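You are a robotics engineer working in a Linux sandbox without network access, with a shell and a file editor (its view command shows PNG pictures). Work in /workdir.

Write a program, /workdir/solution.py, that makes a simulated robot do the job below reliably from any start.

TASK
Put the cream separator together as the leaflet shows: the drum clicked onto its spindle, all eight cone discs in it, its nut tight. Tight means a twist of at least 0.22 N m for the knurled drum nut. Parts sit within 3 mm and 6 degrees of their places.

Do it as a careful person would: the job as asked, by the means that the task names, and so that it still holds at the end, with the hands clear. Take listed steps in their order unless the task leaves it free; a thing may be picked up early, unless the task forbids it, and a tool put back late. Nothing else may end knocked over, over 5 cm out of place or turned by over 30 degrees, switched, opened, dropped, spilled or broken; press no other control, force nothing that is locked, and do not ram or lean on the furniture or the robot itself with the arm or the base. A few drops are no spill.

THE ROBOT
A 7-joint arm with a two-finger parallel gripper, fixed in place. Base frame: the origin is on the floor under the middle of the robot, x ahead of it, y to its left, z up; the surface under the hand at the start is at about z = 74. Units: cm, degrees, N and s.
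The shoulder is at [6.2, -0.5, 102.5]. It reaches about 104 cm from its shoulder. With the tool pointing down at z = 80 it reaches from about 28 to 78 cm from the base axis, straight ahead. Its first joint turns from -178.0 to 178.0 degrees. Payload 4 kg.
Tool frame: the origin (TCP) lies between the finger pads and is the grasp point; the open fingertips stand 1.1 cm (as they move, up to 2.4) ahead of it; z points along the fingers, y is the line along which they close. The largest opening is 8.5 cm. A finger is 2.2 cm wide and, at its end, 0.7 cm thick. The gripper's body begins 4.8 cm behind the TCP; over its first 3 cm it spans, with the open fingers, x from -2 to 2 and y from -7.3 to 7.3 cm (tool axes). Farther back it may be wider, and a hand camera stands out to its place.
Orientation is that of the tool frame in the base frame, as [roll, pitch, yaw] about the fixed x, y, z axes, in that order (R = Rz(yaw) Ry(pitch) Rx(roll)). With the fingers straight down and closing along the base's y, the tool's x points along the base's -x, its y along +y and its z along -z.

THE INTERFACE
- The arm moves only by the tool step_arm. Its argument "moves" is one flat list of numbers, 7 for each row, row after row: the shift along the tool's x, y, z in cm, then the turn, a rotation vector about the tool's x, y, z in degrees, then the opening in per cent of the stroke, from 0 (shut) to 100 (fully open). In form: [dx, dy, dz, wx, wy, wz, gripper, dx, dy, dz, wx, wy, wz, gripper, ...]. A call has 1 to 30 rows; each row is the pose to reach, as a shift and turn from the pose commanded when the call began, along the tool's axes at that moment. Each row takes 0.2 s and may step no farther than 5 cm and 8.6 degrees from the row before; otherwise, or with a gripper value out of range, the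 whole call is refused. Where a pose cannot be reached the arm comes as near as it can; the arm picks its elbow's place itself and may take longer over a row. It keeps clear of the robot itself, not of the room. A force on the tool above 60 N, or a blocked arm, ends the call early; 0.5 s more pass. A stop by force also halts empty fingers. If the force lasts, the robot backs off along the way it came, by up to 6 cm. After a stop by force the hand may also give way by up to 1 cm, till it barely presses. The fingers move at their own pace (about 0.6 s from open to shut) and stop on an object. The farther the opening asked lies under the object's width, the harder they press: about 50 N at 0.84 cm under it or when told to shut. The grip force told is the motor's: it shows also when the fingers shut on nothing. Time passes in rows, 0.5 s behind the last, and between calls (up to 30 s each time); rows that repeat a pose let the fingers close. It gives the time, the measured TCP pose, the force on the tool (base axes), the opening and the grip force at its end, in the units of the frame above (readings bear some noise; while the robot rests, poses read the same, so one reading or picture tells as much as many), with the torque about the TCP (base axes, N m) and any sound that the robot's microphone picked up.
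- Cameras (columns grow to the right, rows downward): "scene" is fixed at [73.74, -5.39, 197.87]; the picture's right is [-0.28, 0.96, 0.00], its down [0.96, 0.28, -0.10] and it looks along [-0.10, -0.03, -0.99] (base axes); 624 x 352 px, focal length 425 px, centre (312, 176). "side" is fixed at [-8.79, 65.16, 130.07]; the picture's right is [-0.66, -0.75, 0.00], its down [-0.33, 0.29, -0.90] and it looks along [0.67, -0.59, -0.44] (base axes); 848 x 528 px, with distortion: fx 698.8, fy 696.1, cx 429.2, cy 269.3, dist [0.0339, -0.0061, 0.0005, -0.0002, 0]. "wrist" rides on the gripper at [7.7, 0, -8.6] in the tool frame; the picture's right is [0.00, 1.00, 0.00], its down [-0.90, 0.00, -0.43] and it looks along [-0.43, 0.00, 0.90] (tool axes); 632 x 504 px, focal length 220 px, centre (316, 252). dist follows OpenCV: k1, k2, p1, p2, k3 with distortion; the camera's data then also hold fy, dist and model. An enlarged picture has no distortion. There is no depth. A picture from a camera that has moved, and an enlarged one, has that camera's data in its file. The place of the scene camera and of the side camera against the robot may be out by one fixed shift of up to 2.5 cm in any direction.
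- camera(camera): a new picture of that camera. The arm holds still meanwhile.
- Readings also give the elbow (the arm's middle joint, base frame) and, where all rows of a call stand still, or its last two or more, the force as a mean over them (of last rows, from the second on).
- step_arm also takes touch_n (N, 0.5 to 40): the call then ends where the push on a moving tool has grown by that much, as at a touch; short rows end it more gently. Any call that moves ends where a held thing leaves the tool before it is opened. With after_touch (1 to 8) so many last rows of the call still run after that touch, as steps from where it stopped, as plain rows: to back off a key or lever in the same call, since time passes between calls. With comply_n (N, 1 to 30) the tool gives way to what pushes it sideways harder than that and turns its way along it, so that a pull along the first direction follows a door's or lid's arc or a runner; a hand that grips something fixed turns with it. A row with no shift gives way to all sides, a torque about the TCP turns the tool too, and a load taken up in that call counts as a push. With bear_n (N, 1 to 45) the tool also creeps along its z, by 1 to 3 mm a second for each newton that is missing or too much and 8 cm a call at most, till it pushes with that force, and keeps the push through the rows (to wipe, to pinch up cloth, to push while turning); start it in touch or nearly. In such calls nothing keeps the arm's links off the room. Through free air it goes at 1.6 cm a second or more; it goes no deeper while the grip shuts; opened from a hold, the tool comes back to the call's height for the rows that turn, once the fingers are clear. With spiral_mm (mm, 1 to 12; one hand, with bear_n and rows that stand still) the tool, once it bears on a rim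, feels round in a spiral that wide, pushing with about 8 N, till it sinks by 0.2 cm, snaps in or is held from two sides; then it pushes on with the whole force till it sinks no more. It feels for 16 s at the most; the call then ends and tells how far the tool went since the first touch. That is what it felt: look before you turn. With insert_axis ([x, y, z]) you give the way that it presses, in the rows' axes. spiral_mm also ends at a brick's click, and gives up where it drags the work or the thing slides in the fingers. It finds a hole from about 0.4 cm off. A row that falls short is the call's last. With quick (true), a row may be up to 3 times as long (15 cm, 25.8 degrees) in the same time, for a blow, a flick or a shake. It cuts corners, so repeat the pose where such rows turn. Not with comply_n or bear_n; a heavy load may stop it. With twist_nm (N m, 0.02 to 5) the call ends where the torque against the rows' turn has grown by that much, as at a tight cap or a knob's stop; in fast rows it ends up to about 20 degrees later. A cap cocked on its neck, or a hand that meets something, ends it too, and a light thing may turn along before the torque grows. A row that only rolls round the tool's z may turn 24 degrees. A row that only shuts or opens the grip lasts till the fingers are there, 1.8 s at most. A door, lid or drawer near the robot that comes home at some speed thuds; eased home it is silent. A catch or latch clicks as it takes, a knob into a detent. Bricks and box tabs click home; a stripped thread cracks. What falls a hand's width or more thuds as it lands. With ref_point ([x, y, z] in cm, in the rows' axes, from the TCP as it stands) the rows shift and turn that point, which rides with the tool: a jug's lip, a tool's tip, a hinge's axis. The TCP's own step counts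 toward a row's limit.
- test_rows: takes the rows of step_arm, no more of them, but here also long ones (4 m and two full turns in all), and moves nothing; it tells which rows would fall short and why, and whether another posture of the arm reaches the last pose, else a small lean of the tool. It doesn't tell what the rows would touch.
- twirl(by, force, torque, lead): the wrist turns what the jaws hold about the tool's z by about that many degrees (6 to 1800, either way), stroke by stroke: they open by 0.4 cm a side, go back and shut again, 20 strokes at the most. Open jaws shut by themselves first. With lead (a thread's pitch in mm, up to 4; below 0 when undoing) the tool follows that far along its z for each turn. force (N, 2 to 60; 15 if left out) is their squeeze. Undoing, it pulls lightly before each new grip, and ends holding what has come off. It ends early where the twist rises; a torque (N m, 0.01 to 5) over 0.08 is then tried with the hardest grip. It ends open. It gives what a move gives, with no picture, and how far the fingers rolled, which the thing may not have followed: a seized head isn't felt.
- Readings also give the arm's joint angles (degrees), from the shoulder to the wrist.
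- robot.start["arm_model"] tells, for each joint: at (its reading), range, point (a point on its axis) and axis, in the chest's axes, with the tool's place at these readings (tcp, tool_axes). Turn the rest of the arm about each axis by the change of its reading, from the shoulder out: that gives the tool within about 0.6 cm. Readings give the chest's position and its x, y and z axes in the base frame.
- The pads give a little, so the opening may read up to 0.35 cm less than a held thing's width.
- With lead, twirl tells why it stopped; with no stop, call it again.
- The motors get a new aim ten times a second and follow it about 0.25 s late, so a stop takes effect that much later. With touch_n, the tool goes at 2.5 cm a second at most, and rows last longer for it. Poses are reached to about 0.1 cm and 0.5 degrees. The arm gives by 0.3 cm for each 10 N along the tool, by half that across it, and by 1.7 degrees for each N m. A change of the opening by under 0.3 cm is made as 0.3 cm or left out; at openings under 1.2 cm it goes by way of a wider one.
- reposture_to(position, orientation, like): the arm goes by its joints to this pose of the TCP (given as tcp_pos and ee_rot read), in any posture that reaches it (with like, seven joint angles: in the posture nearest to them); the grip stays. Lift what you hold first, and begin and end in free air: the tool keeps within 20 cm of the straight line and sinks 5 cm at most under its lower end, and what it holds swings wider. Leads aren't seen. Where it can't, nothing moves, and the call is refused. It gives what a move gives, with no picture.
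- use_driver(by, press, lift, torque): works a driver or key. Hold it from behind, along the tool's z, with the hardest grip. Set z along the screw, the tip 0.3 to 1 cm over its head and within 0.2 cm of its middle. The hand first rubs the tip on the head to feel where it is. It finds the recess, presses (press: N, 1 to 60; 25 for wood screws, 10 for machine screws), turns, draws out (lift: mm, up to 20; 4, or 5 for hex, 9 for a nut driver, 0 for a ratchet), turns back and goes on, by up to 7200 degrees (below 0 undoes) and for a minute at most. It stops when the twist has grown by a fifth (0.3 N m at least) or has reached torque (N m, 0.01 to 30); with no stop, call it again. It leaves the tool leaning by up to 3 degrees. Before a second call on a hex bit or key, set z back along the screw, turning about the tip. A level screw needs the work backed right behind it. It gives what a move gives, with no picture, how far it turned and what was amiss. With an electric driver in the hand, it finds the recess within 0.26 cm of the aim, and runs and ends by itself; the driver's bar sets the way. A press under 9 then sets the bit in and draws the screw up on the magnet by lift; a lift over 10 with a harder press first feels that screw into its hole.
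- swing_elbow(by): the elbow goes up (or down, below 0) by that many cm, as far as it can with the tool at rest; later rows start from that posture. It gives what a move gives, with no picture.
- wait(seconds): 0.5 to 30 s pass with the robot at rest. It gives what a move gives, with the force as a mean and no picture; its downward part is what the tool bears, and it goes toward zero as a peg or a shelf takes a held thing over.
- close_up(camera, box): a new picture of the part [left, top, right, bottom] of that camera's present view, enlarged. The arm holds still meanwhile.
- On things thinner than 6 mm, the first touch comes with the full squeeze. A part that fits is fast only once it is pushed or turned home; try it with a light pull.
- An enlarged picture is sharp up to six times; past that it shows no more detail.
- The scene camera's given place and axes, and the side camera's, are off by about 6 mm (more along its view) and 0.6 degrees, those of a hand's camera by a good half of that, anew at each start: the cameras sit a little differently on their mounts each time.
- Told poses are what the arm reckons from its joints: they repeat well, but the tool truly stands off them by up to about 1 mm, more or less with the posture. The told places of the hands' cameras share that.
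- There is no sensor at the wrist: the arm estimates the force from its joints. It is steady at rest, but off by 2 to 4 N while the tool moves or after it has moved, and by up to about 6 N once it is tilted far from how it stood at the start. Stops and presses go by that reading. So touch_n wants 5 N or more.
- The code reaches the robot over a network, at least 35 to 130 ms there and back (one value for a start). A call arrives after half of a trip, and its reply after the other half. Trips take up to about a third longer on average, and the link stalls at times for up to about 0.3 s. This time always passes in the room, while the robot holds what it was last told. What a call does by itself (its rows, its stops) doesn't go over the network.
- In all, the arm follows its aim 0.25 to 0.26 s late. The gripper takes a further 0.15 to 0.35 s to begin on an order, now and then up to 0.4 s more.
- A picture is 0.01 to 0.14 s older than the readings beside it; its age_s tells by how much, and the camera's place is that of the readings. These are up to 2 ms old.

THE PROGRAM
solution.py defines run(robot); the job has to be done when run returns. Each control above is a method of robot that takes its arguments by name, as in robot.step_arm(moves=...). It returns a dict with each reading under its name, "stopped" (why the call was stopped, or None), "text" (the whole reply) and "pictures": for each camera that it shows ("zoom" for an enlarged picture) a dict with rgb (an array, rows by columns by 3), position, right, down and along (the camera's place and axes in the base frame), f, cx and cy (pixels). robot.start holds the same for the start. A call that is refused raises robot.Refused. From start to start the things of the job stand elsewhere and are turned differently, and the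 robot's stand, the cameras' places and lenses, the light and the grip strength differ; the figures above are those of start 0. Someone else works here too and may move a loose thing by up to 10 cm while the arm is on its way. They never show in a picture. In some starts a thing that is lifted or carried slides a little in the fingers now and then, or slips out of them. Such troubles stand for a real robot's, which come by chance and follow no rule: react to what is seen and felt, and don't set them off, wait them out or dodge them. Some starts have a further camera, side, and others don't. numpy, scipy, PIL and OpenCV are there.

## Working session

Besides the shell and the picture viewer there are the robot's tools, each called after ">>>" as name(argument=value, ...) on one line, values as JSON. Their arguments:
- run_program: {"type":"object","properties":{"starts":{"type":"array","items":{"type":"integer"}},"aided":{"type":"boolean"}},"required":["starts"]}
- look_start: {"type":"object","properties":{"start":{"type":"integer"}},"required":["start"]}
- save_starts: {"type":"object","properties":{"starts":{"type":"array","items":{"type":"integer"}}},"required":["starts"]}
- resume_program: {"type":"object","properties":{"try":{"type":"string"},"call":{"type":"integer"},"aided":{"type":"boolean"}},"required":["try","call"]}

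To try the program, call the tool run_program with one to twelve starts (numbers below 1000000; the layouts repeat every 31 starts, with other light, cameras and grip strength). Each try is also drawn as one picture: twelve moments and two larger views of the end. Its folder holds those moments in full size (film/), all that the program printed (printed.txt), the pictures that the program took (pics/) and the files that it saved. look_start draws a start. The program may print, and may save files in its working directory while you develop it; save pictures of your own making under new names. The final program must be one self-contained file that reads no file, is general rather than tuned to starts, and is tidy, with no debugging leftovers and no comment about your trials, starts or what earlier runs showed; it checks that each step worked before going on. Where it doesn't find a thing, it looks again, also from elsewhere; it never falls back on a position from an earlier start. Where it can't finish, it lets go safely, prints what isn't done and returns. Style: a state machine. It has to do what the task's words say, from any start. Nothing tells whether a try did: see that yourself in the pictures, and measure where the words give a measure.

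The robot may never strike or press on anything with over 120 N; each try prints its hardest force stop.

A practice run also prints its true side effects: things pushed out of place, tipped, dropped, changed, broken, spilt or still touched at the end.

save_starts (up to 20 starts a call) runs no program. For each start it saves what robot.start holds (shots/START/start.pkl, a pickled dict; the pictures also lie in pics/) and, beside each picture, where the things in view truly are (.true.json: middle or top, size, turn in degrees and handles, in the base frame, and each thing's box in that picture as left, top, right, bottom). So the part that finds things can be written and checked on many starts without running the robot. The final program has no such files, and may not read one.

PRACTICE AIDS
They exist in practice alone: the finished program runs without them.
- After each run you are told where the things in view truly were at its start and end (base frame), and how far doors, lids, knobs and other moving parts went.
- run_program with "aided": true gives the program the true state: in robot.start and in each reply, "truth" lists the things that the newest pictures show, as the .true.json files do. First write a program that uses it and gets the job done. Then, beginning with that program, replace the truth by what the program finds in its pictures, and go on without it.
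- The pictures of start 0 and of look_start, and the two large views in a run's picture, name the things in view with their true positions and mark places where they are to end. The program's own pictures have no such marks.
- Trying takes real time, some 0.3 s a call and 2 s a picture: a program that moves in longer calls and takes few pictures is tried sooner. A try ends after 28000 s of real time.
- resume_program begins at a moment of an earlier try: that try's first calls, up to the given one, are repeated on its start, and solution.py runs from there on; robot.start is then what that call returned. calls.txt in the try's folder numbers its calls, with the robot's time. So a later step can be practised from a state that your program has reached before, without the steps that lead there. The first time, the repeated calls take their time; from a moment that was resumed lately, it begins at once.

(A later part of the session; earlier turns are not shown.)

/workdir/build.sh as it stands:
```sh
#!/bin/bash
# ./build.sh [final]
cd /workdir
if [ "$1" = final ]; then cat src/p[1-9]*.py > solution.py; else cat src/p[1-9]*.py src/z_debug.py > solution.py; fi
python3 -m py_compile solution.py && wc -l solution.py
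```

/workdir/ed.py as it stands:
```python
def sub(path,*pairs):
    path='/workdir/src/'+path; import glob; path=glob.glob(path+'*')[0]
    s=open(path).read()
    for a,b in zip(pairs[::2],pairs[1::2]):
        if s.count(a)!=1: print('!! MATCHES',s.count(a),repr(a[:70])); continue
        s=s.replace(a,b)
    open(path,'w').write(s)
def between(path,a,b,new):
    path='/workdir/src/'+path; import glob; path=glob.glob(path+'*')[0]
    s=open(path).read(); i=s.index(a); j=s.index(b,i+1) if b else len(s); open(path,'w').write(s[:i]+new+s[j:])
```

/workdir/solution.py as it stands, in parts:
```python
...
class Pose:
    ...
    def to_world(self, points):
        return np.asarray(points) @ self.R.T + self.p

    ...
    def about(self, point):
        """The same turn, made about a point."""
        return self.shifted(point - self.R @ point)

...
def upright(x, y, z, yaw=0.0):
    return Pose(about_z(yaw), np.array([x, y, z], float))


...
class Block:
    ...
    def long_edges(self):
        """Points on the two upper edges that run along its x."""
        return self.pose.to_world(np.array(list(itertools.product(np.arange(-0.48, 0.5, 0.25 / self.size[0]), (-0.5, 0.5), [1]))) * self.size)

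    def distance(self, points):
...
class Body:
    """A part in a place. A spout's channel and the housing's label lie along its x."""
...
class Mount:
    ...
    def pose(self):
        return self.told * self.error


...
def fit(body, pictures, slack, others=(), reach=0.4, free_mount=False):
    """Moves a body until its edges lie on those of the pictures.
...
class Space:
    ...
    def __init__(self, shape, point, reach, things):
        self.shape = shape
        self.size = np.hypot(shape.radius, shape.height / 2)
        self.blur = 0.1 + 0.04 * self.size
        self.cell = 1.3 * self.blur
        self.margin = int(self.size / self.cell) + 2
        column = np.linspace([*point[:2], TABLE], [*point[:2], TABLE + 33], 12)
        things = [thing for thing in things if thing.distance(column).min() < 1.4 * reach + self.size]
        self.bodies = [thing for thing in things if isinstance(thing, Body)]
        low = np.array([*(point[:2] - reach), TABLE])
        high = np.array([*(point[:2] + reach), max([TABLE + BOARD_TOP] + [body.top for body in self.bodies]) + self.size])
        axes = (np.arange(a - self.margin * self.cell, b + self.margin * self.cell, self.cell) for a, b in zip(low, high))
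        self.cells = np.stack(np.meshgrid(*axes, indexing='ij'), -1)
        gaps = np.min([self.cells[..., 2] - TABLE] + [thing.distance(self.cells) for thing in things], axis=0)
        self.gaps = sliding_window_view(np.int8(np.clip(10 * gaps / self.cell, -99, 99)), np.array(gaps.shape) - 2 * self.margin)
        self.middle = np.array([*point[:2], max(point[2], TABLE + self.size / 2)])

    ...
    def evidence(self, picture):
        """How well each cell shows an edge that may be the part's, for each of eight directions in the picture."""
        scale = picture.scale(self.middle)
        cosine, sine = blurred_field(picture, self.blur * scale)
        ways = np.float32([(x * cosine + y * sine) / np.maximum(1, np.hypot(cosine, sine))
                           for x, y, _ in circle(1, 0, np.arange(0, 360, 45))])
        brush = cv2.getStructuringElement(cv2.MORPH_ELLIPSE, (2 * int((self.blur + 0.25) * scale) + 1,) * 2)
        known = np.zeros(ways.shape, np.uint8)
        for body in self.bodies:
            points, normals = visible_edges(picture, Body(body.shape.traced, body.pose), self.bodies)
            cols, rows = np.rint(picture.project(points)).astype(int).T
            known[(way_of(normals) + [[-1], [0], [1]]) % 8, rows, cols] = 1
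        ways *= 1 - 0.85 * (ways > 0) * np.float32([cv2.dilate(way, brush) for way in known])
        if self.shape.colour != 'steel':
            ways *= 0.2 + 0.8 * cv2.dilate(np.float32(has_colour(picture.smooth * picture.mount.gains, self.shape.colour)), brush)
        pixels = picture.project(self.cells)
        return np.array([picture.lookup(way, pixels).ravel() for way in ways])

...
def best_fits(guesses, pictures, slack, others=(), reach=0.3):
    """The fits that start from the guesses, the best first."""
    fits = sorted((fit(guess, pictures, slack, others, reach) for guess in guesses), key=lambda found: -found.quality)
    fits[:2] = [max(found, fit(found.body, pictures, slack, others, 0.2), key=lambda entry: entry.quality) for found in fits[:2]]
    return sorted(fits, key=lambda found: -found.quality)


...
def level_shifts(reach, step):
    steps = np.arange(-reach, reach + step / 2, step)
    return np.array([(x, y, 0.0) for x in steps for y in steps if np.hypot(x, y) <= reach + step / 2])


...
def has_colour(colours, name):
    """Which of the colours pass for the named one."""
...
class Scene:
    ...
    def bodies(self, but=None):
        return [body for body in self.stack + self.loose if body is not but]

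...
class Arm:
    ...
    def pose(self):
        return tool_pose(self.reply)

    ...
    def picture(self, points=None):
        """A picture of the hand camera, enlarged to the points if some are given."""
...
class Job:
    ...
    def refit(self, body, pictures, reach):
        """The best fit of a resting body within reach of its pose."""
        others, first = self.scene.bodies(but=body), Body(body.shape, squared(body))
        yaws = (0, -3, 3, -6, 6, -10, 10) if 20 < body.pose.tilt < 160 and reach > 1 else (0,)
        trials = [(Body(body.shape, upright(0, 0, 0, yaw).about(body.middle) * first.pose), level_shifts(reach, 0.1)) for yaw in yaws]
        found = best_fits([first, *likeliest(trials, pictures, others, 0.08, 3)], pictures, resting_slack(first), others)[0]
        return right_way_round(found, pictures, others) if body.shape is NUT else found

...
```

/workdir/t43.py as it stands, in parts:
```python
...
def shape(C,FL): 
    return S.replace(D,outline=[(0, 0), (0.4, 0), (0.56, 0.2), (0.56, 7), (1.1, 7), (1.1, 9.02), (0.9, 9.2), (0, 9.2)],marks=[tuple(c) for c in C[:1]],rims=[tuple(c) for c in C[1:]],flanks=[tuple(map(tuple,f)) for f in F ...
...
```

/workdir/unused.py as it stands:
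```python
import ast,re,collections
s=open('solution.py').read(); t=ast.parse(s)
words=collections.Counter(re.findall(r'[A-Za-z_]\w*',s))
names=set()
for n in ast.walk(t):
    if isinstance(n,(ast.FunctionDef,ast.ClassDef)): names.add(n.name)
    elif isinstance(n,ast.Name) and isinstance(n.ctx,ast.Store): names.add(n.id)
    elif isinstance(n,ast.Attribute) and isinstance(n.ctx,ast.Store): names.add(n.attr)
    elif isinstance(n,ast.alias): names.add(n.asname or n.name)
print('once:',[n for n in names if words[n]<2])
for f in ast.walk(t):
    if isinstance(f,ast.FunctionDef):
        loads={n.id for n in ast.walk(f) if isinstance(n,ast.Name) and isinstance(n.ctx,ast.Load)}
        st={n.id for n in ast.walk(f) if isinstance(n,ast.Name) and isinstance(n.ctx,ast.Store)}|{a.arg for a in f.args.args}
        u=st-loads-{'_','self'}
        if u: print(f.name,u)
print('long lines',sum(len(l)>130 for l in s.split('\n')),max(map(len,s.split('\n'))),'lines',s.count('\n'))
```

```bash
cd /workdir && cat src/p3_survey.py
```

```text
# ---------------------------------------------------------------- finding the parts

def hue_and_saturation(colours):
    hsv = cv2.cvtColor(np.float32(colours).reshape(1, -1, 3) / 255, cv2.COLOR_RGB2HSV).reshape(np.shape(colours))
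    return hsv[..., 0], hsv[..., 1]


def has_colour(colours, name):
    """Which of the colours pass for the named one."""
    hue, spread, palest, deepest = {
        'red': (9, 16, 0.39, 1), 'orange': (22, 12, 0.32, 1), 'yellow': (40, 14, 0.3, 1), 'brass': (36, 18, 0.22, 1),
        'green': (115, 45, 0.1, 1), 'blue': (210, 18, 0.39, 1), 'wood': (29, 14, 0.12, 0.55),
        'ivory': (40, 180, 0, 0.33), 'white': (0, 180, 0, 0.25), 'steel': (0, 180, 0, 0.4)}[name]
    hues, saturation = hue_and_saturation(colours)
    return (np.abs(wrap(hues - hue)) <= spread) & (saturation >= palest) & (saturation <= deepest)


def colours_at(points, pictures, bodies):
    """The colours of those points that are in view."""
    return np.concatenate([picture.colours(picture.project(points[None]))[0, picture.unhidden(points, bodies)]
                           for picture in pictures])


def shows_its_colour(body, pictures, others):
    """Whether a body shows in its colour, unless it mirrors its surroundings or too little of it is in view."""
    points, colours = body.pose.to_world(body.shape.surface(0.6)), []
    for picture in pictures:
        facing = body.distance(points + 0.3 * unit(picture.camera.p - points)) > 0.15
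        colours.extend(colours_at(points[facing], [picture], [body, *others]))
    if len(colours) < 6:
        return True
    if body.shape.unlike:
        return has_colour(colours, body.shape.unlike).mean() < 0.6
    return body.shape.colour == 'steel' or has_colour(colours, body.shape.colour).mean() > 0.2


def headed(body, pictures, others=()):
    """The body spun to the heading that its nose's colour and its block's edges show, and how clearly (0 to 1)."""
    nose, block = body.shape.nose, body.shape.blocks[0]
    poses = [body.pose.spun(spin) for spin in np.arange(0, 360, 0.75)]
    bodies = [Body(replace(body.shape, blocks=[]), body.pose), *others]
    directions = np.stack([(pose * block.pose).R[:, 0] for pose in poses])[:, None]

    def share(local, measure):
        points, total, count = np.stack([pose.to_world(local) for pose in poses]), 0.0, 10
        for picture in pictures:
            seen = picture.unhidden(points.reshape(-1, 3), bodies).reshape(points.shape[:2])
            total, count = total + (seen * measure(picture, points)).sum(1), count + seen.sum(1)
        return total / count

    def coloured(picture, points):
        return has_colour(picture.colours(picture.project(points)), nose.colour)

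    def edged(picture, points):
        return agreement(picture, points, edge_normals(picture, points, directions), 0.1)

    scores = (share(nose.on, coloured) - 0.7 * share(nose.beside, coloured) + 2 * share(block.long_edges(), edged)) / 3
    scores = ndimage.gaussian_filter1d(scores, 1.0, mode='wrap')
    return Body(body.shape, poses[np.argmax(scores)]), scores.max()


def tint(colours):
    """A colour without its brightness."""
    logs = np.log(colours + 8.0)
    return logs - logs.mean(-1, keepdims=True)


class Plan:
    """A raster over a stretch of the table, with the pictures that show it. Rows run along x, columns along y."""

    CELL = 0.2

    def __init__(self, pictures, low, high):
        self.pictures, self.low = pictures, np.array(low, float)
        self.xy = np.stack(np.meshgrid(*(np.arange(a, b, self.CELL) for a, b in zip(low, high)), indexing='ij'), -1)

    def view(self, picture, z):
        """A picture laid onto the level z, and the mask of what it covers."""
        camera = picture.camera
        pixels = picture.pixels((self.xy @ camera.R[:2] + (z * UP - camera.p) @ camera.R).astype(np.float32))
        return picture.colours(pixels), picture.shows(pixels)

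    def at(self, image, points):
        cells = np.rint((np.asarray(points)[..., :2] - self.low) / self.CELL).astype(int)
        cells = np.clip(cells, 0, np.array(image.shape[:2]) - 1)
        return image[cells[..., 0], cells[..., 1]]

    def round_mean(self, image, radius, weight=np.ones_like):
        """For each cell, the mean of an image along a circle round it, weighted by twice the bearing."""
        steps = np.arange(-int(radius / self.CELL) - 3, int(radius / self.CELL) + 4) * self.CELL
        rows, cols = np.meshgrid(steps, steps, indexing='ij')
        ring = np.exp(-0.5 * ((np.hypot(rows, cols) - radius) / 0.14) ** 2)
        kernel = ring / ring.sum() * weight(2 * np.arctan2(rows, cols))
        return cv2.filter2D(np.float32(image), -1, np.float32(kernel), borderType=cv2.BORDER_CONSTANT)

    def standing(self, shape, z):
        """The likely places of a part that stands upright at the level z, with their scores, the best first."""
        total, weight, best = 0.0, 0.0, 0.0
        for picture in self.pictures:
            score = 0.0
            for radius, height in shape.marks:
                image, covered = self.view(picture, z + height)
                for part, wave in zip(edge_field(image, 3.0), (np.cos, np.sin)):
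                    score = score + self.round_mean(part * covered, radius, wave) / len(shape.marks)
            image, covered = self.view(picture, z + shape.patch[1])
            share = self.round_mean(covered, shape.radius)
            coloured = self.round_mean(has_colour(image, shape.colour) & covered, shape.patch[0])
            score = score / np.maximum(share, 0.7) * np.minimum(1, 0.2 + 2 * coloured)
            total, weight, best = total + score * share, weight + share, np.maximum(best, score)
        scores = (best + total / np.maximum(weight, 0.7)) / 2
        peaks = np.argwhere((scores == ndimage.maximum_filter(scores, 15)) & (scores > 0.3))
        return sorted(((Body(shape, upright(*self.xy[row, col], z)), scores[row, col]) for row, col in peaks),
                      key=lambda entry: -entry[1])

    def shown(self, test, z):
        """The cells of the level z whose colour passes a test in at least one picture."""
        views = (self.view(picture, z) for picture in self.pictures)
        return np.any([test(image) & covered for image, covered in views], axis=0)

    def nearest(self, test, z):
        """The same, in the picture taken nearest to each cell, and for each cell that picture's number."""
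        views = [self.view(picture, z) for picture in self.pictures]
        numbers = np.argmin([np.linalg.norm(self.xy - picture.camera.p[:2], axis=-1) + 1e3 * ~covered
                             for picture, (_, covered) in zip(self.pictures, views)], axis=0)
        return np.choose(numbers, [test(image) for image, _ in views]), numbers

    def blobs(self, mask, trim=0.6):
        """The connected parts of a mask, as arrays of places, the largest first."""
        mask = cv2.morphologyEx(np.uint8(mask), cv2.MORPH_OPEN, np.ones((round(trim / self.CELL),) * 2))
        labels, _ = ndimage.label(mask)
        found = [self.xy[box][labels[box] == k + 1] for k, box in enumerate(ndimage.find_objects(labels))]
        return sorted(found, key=len, reverse=True)


def is_smooth(image, slope=3.0):
    return np.hypot(*edge_field(image, slope)) < 0.6


def table_test(colour):
    """A test for the parts of an image that look like the bare table of this colour."""
    def test(image):
        brighter = np.maximum(0, np.log((image.sum(-1) + 1) / colour.sum()) - 0.2)
        return is_smooth(image) & (np.linalg.norm(tint(image) - tint(colour), axis=-1) + 0.5 * brighter < 0.17)
    return test


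def rectangle(places):
    """The smallest rectangle round places: its pose on the table, with x along its short side, and its sides."""
    middle, sides, yaw = cv2.minAreaRect(np.float32(places))
    return upright(*middle, TABLE, yaw + 90 * (sides[0] > sides[1])), sorted(sides)


def find_leaflet(places):
    """The leaning leaflet, from the places of the table that it hides."""
    corners = cv2.approxPolyDP(cv2.convexHull(np.float32(places)), 1.0, True)[:, 0]
    sides = [(a, b) for a, b in zip(corners, np.roll(corners, -1, 0)) if (a + b)[0] / 2 < places[:, 0].mean()]
    a, b = sorted(max(sides, key=lambda side: abs(side[1][1] - side[0][1])), key=lambda end: end[1])
    foot = upright(*(a + b) / 2, TABLE, bearing(b - a) - 90)
    width = LEAFLET_WIDTH + 2 + abs(np.linalg.norm(b - a) - LEAFLET_WIDTH)
    return Block(foot * Pose(about_y(LEAFLET_LEAN), np.zeros(3)) * upright(10, 0, 0), (20, width, LEAFLET_LENGTH))


def resting_slack(body):
    """How far a body that rests on something may be off, along its own axes and about them."""
    lying = body.shape.lying and abs(body.pose.tilt - body.shape.lying) < 2 and abs(body.pose.R[2, 1]) < 0.1
    return (0.1, 0.5, 0.5, 5, 0.7) if lying else (0.5, 0.5, 0.3, 3, 3)


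def right_way_round(found, pictures, others):
    """A fit of the nut, turned over if the face in view tells so: only in its foot has the bore a chamfer."""
    pose = found.body.pose
    facing = unit(pictures[-1].camera.p - pose.p) @ pose.axis
    turned = fit(Body(NUT, pose * Pose(about_y(180), NUT.height * UP)), pictures, (0.3, 0.3, 0.3, 3, 3), others, 0.1)
    return turned if abs(facing) > 0.5 and turned.quality - found.quality > -0.05 * np.sign(facing) else found


class Scene:
    """What is known of the table and the things on it."""

    def __init__(self):
        self.stack = []         # the housing and the parts that are in place
        self.loose = []
        self.fixtures = []      # the board with its pegs, and the leaflet
        self.board = None
        self.racks = []         # the kinds of parts that the board has racks for, and the racks' places
        self.plan = None
        self.top = None         # the plan's cells that lie on the table
        self.bare = None        # those that some picture shows with nothing on them

    def things(self, but=None):
        return [thing for thing in self.stack + self.loose + self.fixtures if thing is not but]

    def bodies(self, but=None):
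        return [body for body in self.stack + self.loose if body is not but]

    def floor(self, point):
        on_board = self.board is not None and self.board.distance(np.array([*point[:2], TABLE + 0.4])) < 0
        return TABLE + BOARD_TOP * on_board

    def lay_out(self, pictures):
        """Maps the table from pictures that cover it."""
        self.plan = plan = Plan(pictures, (20, -84), (104, 84))
        image, covered = plan.view(pictures[len(pictures) // 2], TABLE)
        ahead = covered & (plan.xy[..., 0] > 42) & (plan.xy[..., 1] < 10)
        self.bare = plan.shown(table_test(np.median(image[ahead], axis=0)), TABLE)
        places, *others = plan.blobs(self.bare, 1.6)
        for blob in others:
            joined = np.concatenate([places, blob])
            if len(blob) * Plan.CELL ** 2 > 350 and rectangle(joined)[1][1] < TABLE_WIDTH + 4:
                places = joined
        pose, sides = rectangle(places)
        self.top = np.all(np.abs((plan.xy - pose.p[:2]) @ pose.R[:2, :2]) < np.array(sides) / 2 - 0.3, axis=-1)
        self.top &= plan.shown(lambda view: True, TABLE)

    def unexplained(self, things, margin):
        """The cells of the table that are covered by something else than these things."""
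        covered = self.top & ~self.bare
        places = self.plan.xy[covered]
        heights = TABLE + np.array([0.4, 2, 4, 8])
        points = np.stack([np.c_[places, np.full(len(places), z)] for z in heights])
        for thing in things:
            near = thing.distance(points).min(0) < margin
            if isinstance(thing, Body) and thing.pose.tilt < 20:
                near |= np.linalg.norm(places - thing.pose.p[:2], axis=1) < thing.shape.radius
            points, places = points[:, ~near], places[~near]
        left = np.zeros_like(covered)
        left[tuple(np.rint((places - self.plan.low) / Plan.CELL).astype(int).T)] = True
        return left

    def strays(self):
        """The stretches of the table and the board on which edges show that belong to nothing known."""
        plan = self.plan
        edges, numbers = plan.nearest(lambda image: ~is_smooth(image, 9.0), TABLE + 0.4)
        points = np.dstack([plan.xy, np.full(edges.shape, TABLE + 0.4)])
        flat_board = Block(self.board.pose.raised(-5), (*self.board.size[:2], 10))
        edges &= ndimage.binary_erosion(self.top, iterations=4) & (np.abs(flat_board.distance(points)) > 1.0)
        sights = np.array([picture.camera.p for picture in plan.pictures])[numbers[edges]] - points[edges]
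        rays = points[edges] + sights / sights[:, 2:] * np.r_[0:6:1.0, 6:34:2.0][:, None, None]
        left = np.arange(rays.shape[1])
        for thing in self.things(but=self.board):
            left = left[thing.distance(rays[:, left]).min(0) > 0.9]
        strays = np.zeros_like(edges)
        strays[tuple(np.argwhere(edges)[left].T)] = True
        return plan.blobs(ndimage.binary_closing(strays, iterations=7), 0.6)

    def has_room(self, body):
        """Whether a body that was made out can be where it seems to be."""
        inside = Pose(body.pose.R, body.middle).to_world(0.6 * (body.shape.skin - body.shape.height / 2 * UP))
        if not self.is_racked(body.shape, body.middle) and any(
                isinstance(fixture, Body) and fixture.distance(inside).min() < 0 for fixture in self.fixtures):
            return False
        return self.plan.at(self.top, body.middle) and all(
            np.linalg.norm((other.middle - body.middle)[:2]) > 0.8 * max(other.shape.radius, body.shape.radius)
            and other.distance(inside).min() > 0 for other in self.bodies())

    def level(self, shape, point):
        """The height at which a part would stand at a point: on its rack, on the board or on the table."""
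        if self.board is None or self.is_racked(shape, point):
            return TABLE + ON_BOARD.get(shape, 0.0)
        return self.floor(point)

    def find_standing(self, shape, count):
        """Adds up to so many upright parts of a kind to the loose things."""
        levels = {TABLE + level for level in (ON_BOARD.get(shape, 0.0), 0.0, BOARD_TOP)} if count else ()
        guesses = sorted((entry for level in levels for entry in self.plan.standing(shape, level)), key=lambda entry: -entry[1])
        for guess, score in guesses:
            if count > 0 and score > 0.45 and guess.pose.p[2] == self.level(shape, guess.pose.p) and self.has_room(guess):
                found = fit(guess, self.plan.pictures, (0.4, 0.4, 0.4, 1, 1), self.bodies())
                if found.support > 0.45:
                    body = Body(shape, upright(*found.body.pose.p[:2], guess.pose.p[2]))
                    self.loose.append(headed(body, self.plan.pictures, self.bodies())[0] if shape.nose else body)
                    count -= 1

    def find_fixtures(self):
        """Finds the board, what the parts stand on there, and the leaflet."""
        plan, aside = self.plan, [body for body in self.bodies() if body.shape not in ON_BOARD]
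        wood = plan.shown(lambda image: has_colour(image, 'wood'), TABLE + BOARD_TOP) & self.unexplained(aside, 1.0)
        discs = np.array([body.pose.p for body in self.loose if body.shape is DISC])
        blobs = [blob for blob in plan.blobs(wood, 1.4) if len(blob) > 2000]
        if not blobs or not len(discs):
            raise Setback('the board with the discs was not found')
        pose, sides = rectangle(min(blobs, key=lambda blob: np.linalg.norm(blob.mean(0) - discs.mean(0)[:2])))
        wooden = Block(pose, (*sides, BOARD_TOP))
        self.racks = [(body.shape, body.pose.p) for body in self.loose
                      if body.shape in ON_BOARD and wooden.distance(body.pose.p[None])[0] < 1.5]
        grid, spans = rectangle([rack[:2] for _, rack in self.racks])
        if np.abs(np.add(spans, 2 * BOARD_MARGIN) - sides).max() < 2.0:
            pose, sides = grid, np.add(spans, 2 * BOARD_MARGIN)
        self.board = Block(pose, (*sides, BOARD_TOP))
        self.fixtures = [self.board]
        for body in self.loose:
            foot = Pose(pose.R, np.array([*body.pose.p[:2], TABLE]))
            body.pose = body.pose.raised(self.level(body.shape, foot.p) - body.pose.p[2])
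            if not self.is_racked(body.shape, foot.p):
                continue
            if body.shape in (DISC, NECKED):
                self.fixtures.append(Body(PEG, foot))
            elif body.shape is RING:
                self.fixtures += [Block(foot * upright(0, side * RAIL_OFFSET, 0), RAIL) for side in (-1, 1)]
            elif body.shape is PLUG:
                self.fixtures.append(Body(PLUG_HOLDER, foot))
        hidden = plan.blobs(self.unexplained(self.things(), 1.5), 2.0)
        if hidden and len(hidden[0]) * Plan.CELL ** 2 > 150:
            self.fixtures.append(find_leaflet(hidden[0]))

    def find_fallen(self, shapes):
        """Looks for these parts, however they lie, wherever something unknown covers the table."""
        for blob in self.strays()[:4] if shapes else []:
            place = np.array([*blob.mean(0), TABLE])
            reach = min(np.linalg.norm(blob - place[:2], axis=1).max(), 6.0)
            pictures = sorted(self.plan.pictures, key=lambda picture: np.linalg.norm(picture.camera.p - place))[:3]
            fits = [self.find_near(shape, place, reach, pictures) for shape in set(shapes)
                    if len(blob) * Plan.CELL ** 2 > 0.5 * shape.radius ** 2]
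            best = max((found for found in fits if found), key=lambda found: found.quality, default=None)
            if best:
                self.loose.append(Body(best.body.shape, self.grounded(best.body)))
                shapes.remove(best.body.shape)

    def find_near(self, shape, point, reach, pictures, but=None):
        """The best fit of a part that lies, in any way and on anything, within reach of a point; or None."""
        others, space = self.bodies(but), Space(shape, point, reach, self.things(but))
        guesses = [guess for guess in space.guesses(pictures, 36) if not self.is_known(guess, but)]
        for found in best_fits(guesses[:24], pictures, (0.6, 0.6, 0.6, 10, 10), others, reach=2.0 * space.blur):
            if (found.count > 60 and found.support > (0.47 if self.can_rest(found.body, but) else 0.8)
                    and not self.is_known(found.body, but) and shows_its_colour(found.body, pictures, others)):
                return found
        return None

    def can_rest(self, body, but):
        """Whether a body is borne by other things from all sides of its weight, and does not lie inside them."""
        points, things = body.pose.to_world(body.shape.surface(0.4)), self.things(but)
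        gaps = np.min([points[:, 2] - TABLE] + [thing.distance(points) for thing in things], axis=0)
        touching, weight = np.float32(points[gaps < 0.65, :2]), body.pose.to_world([0, 0, body.shape.weight_height])
        return (len(touching) > 0 and cv2.pointPolygonTest(cv2.convexHull(touching), tuple(weight[:2]), True) > -0.4
                and all(other.distance(points).min() > -0.45 for other in self.bodies(but)))

    def is_known(self, body, but):
        return any(other.shape is body.shape and np.linalg.norm(other.middle - body.middle) < 0.45 for other in self.bodies(but))

    def grounded(self, body):
        """A body's pose, made exact if it seems to rest on the table or the board."""
        for rest in body.shape.rests():
            pose = upright(0, 0, self.floor(body.middle), bearing(body.pose.axis)) * rest
            pose = Pose(swing(body.pose.axis, pose.axis) @ body.pose.R, pose.p)
            shift = body.middle - Body(body.shape, pose).middle
            if angle_between(pose.axis, body.pose.axis) < 3.5 and abs(shift[2]) < 0.35:
                return pose.shifted(shift * [1, 1, 0])
        return body.pose

    def is_racked(self, shape, point):
        return any(kind is shape and np.linalg.norm((rack - point)[:2]) < 1.2 for kind, rack in self.racks)
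```

```bash
cd /workdir && python3 - <<'E'
from ed import *
sub('p1', """        return self.pose.to_world(np.array(list(itertools.product(np.arange(-0.48, 0.5, 0.25 / self.size[0]), (-0.5, 0.5), [1]))) * self.size)
""", """        along = np.arange(-0.48, 0.5, 0.25 / self.size[0])
        return self.pose.to_world(np.array(list(itertools.product(along, (-0.5, 0.5), [1]))) * self.size)
""")
sub('p2', """        self.gaps = sliding_window_view(np.int8(np.clip(10 * gaps / self.cell, -99, 99)), np.array(gaps.shape) - 2 * self.margin)
""", """        tenths = np.int8(np.clip(10 * gaps / self.cell, -99, 99))
        self.gaps = sliding_window_view(tenths, np.array(gaps.shape) - 2 * self.margin)
""", """            ways *= 0.2 + 0.8 * cv2.dilate(np.float32(has_colour(picture.smooth * picture.mount.gains, self.shape.colour)), brush)
""", """            coloured = has_colour(picture.smooth * picture.mount.gains, self.shape.colour)
            ways *= 0.2 + 0.8 * cv2.dilate(np.float32(coloured), brush)
""", """    fits[:2] = [max(found, fit(found.body, pictures, slack, others, 0.2), key=lambda entry: entry.quality) for found in fits[:2]]
""", """    fits[:2] = [max(found, fit(found.body, pictures, slack, others, 0.2), key=lambda entry: entry.quality)
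                for found in fits[:2]]
""")
sub('p3', """        return any(other.shape is body.shape and np.linalg.norm(other.middle - body.middle) < 0.45 for other in self.bodies(but))
""", """        return any(other.shape is body.shape and np.linalg.norm(other.middle - body.middle) < 0.45
                   for other in self.bodies(but))
""")
sub('p6', """        trials = [(Body(body.shape, upright(0, 0, 0, yaw).about(body.middle) * first.pose), level_shifts(reach, 0.1)) for yaw in yaws]
""", """        trials = [(Body(body.shape, upright(0, 0, 0, yaw).about(body.middle) * first.pose), level_shifts(reach, 0.1))
                  for yaw in yaws]
""")
E
./build.sh final && python3 unused.py; python3 -m pyflakes solution.py 2>&1 | head; grep -n -i -E "start ?[0-9]|trial run|debug|open\(|pickle|truth" solution.py | head; rm -rf src_v26; cp -r src src_v26; md5sum solution.py; diff -r src src_v25 | head -60
```

```text
2098 solution.py
once: ['search', 'recover', 'grasp', '__post_init__', 'release', 'approach', 'carry', 'judge', 'fasten', '__mul__']
long lines 0 128 lines 2098
python3.13: No module named pyflakes
163:    def open(self):
fa193850767911efc8c30b2755323823  solution.py
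diff -r src/p1_shapes.py src_v25/p1_shapes.py
141,142c141
<         along = np.arange(-0.48, 0.5, 0.25 / self.size[0])
<         return self.pose.to_world(np.array(list(itertools.product(along, (-0.5, 0.5), [1]))) * self.size)
---
>         return self.pose.to_world(np.array(list(itertools.product(np.arange(-0.48, 0.5, 0.25 / self.size[0]), (-0.5, 0.5), [1]))) * self.size)
diff -r src/p2_vision.py src_v25/p2_vision.py
277,278c277
<         tenths = np.int8(np.clip(10 * gaps / self.cell, -99, 99))
<         self.gaps = sliding_window_view(tenths, np.array(gaps.shape) - 2 * self.margin)
---
>         self.gaps = sliding_window_view(np.int8(np.clip(10 * gaps / self.cell, -99, 99)), np.array(gaps.shape) - 2 * self.margin)
298,299c297
<             coloured = has_colour(picture.smooth * picture.mount.gains, self.shape.colour)
<             ways *= 0.2 + 0.8 * cv2.dilate(np.float32(coloured), brush)
---
>             ways *= 0.2 + 0.8 * cv2.dilate(np.float32(has_colour(picture.smooth * picture.mount.gains, self.shape.colour)), brush)
339,340c337
<     fits[:2] = [max(found, fit(found.body, pictures, slack, others, 0.2), key=lambda entry: entry.quality)
<                 for found in fits[:2]]
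---
>     fits[:2] = [max(found, fit(found.body, pictures, slack, others, 0.2), key=lambda entry: entry.quality) for found in fits[:2]]
diff -r src/p3_survey.py src_v25/p3_survey.py
340,341c340
<         return any(other.shape is body.shape and np.linalg.norm(other.middle - body.middle) < 0.45
<                    for other in self.bodies(but))
---
>         return any(other.shape is body.shape and np.linalg.norm(other.middle - body.middle) < 0.45 for other in self.bodies(but))
diff -r src/p6_job.py src_v25/p6_job.py
75c75
<                 if state in (State.APPROACH, State.GRASP, State.CARRY):
---
>                 if state in (State.APPROACH, State.GRASP):
356,357c356
<         trials = [(Body(body.shape, upright(0, 0, 0, yaw).about(body.middle) * first.pose), level_shifts(reach, 0.1))
<                   for yaw in yaws]
---
>         trials = [(Body(body.shape, upright(0, 0, 0, yaw).about(body.middle) * first.pose), level_shifts(reach, 0.1)) for yaw in yaws]
```

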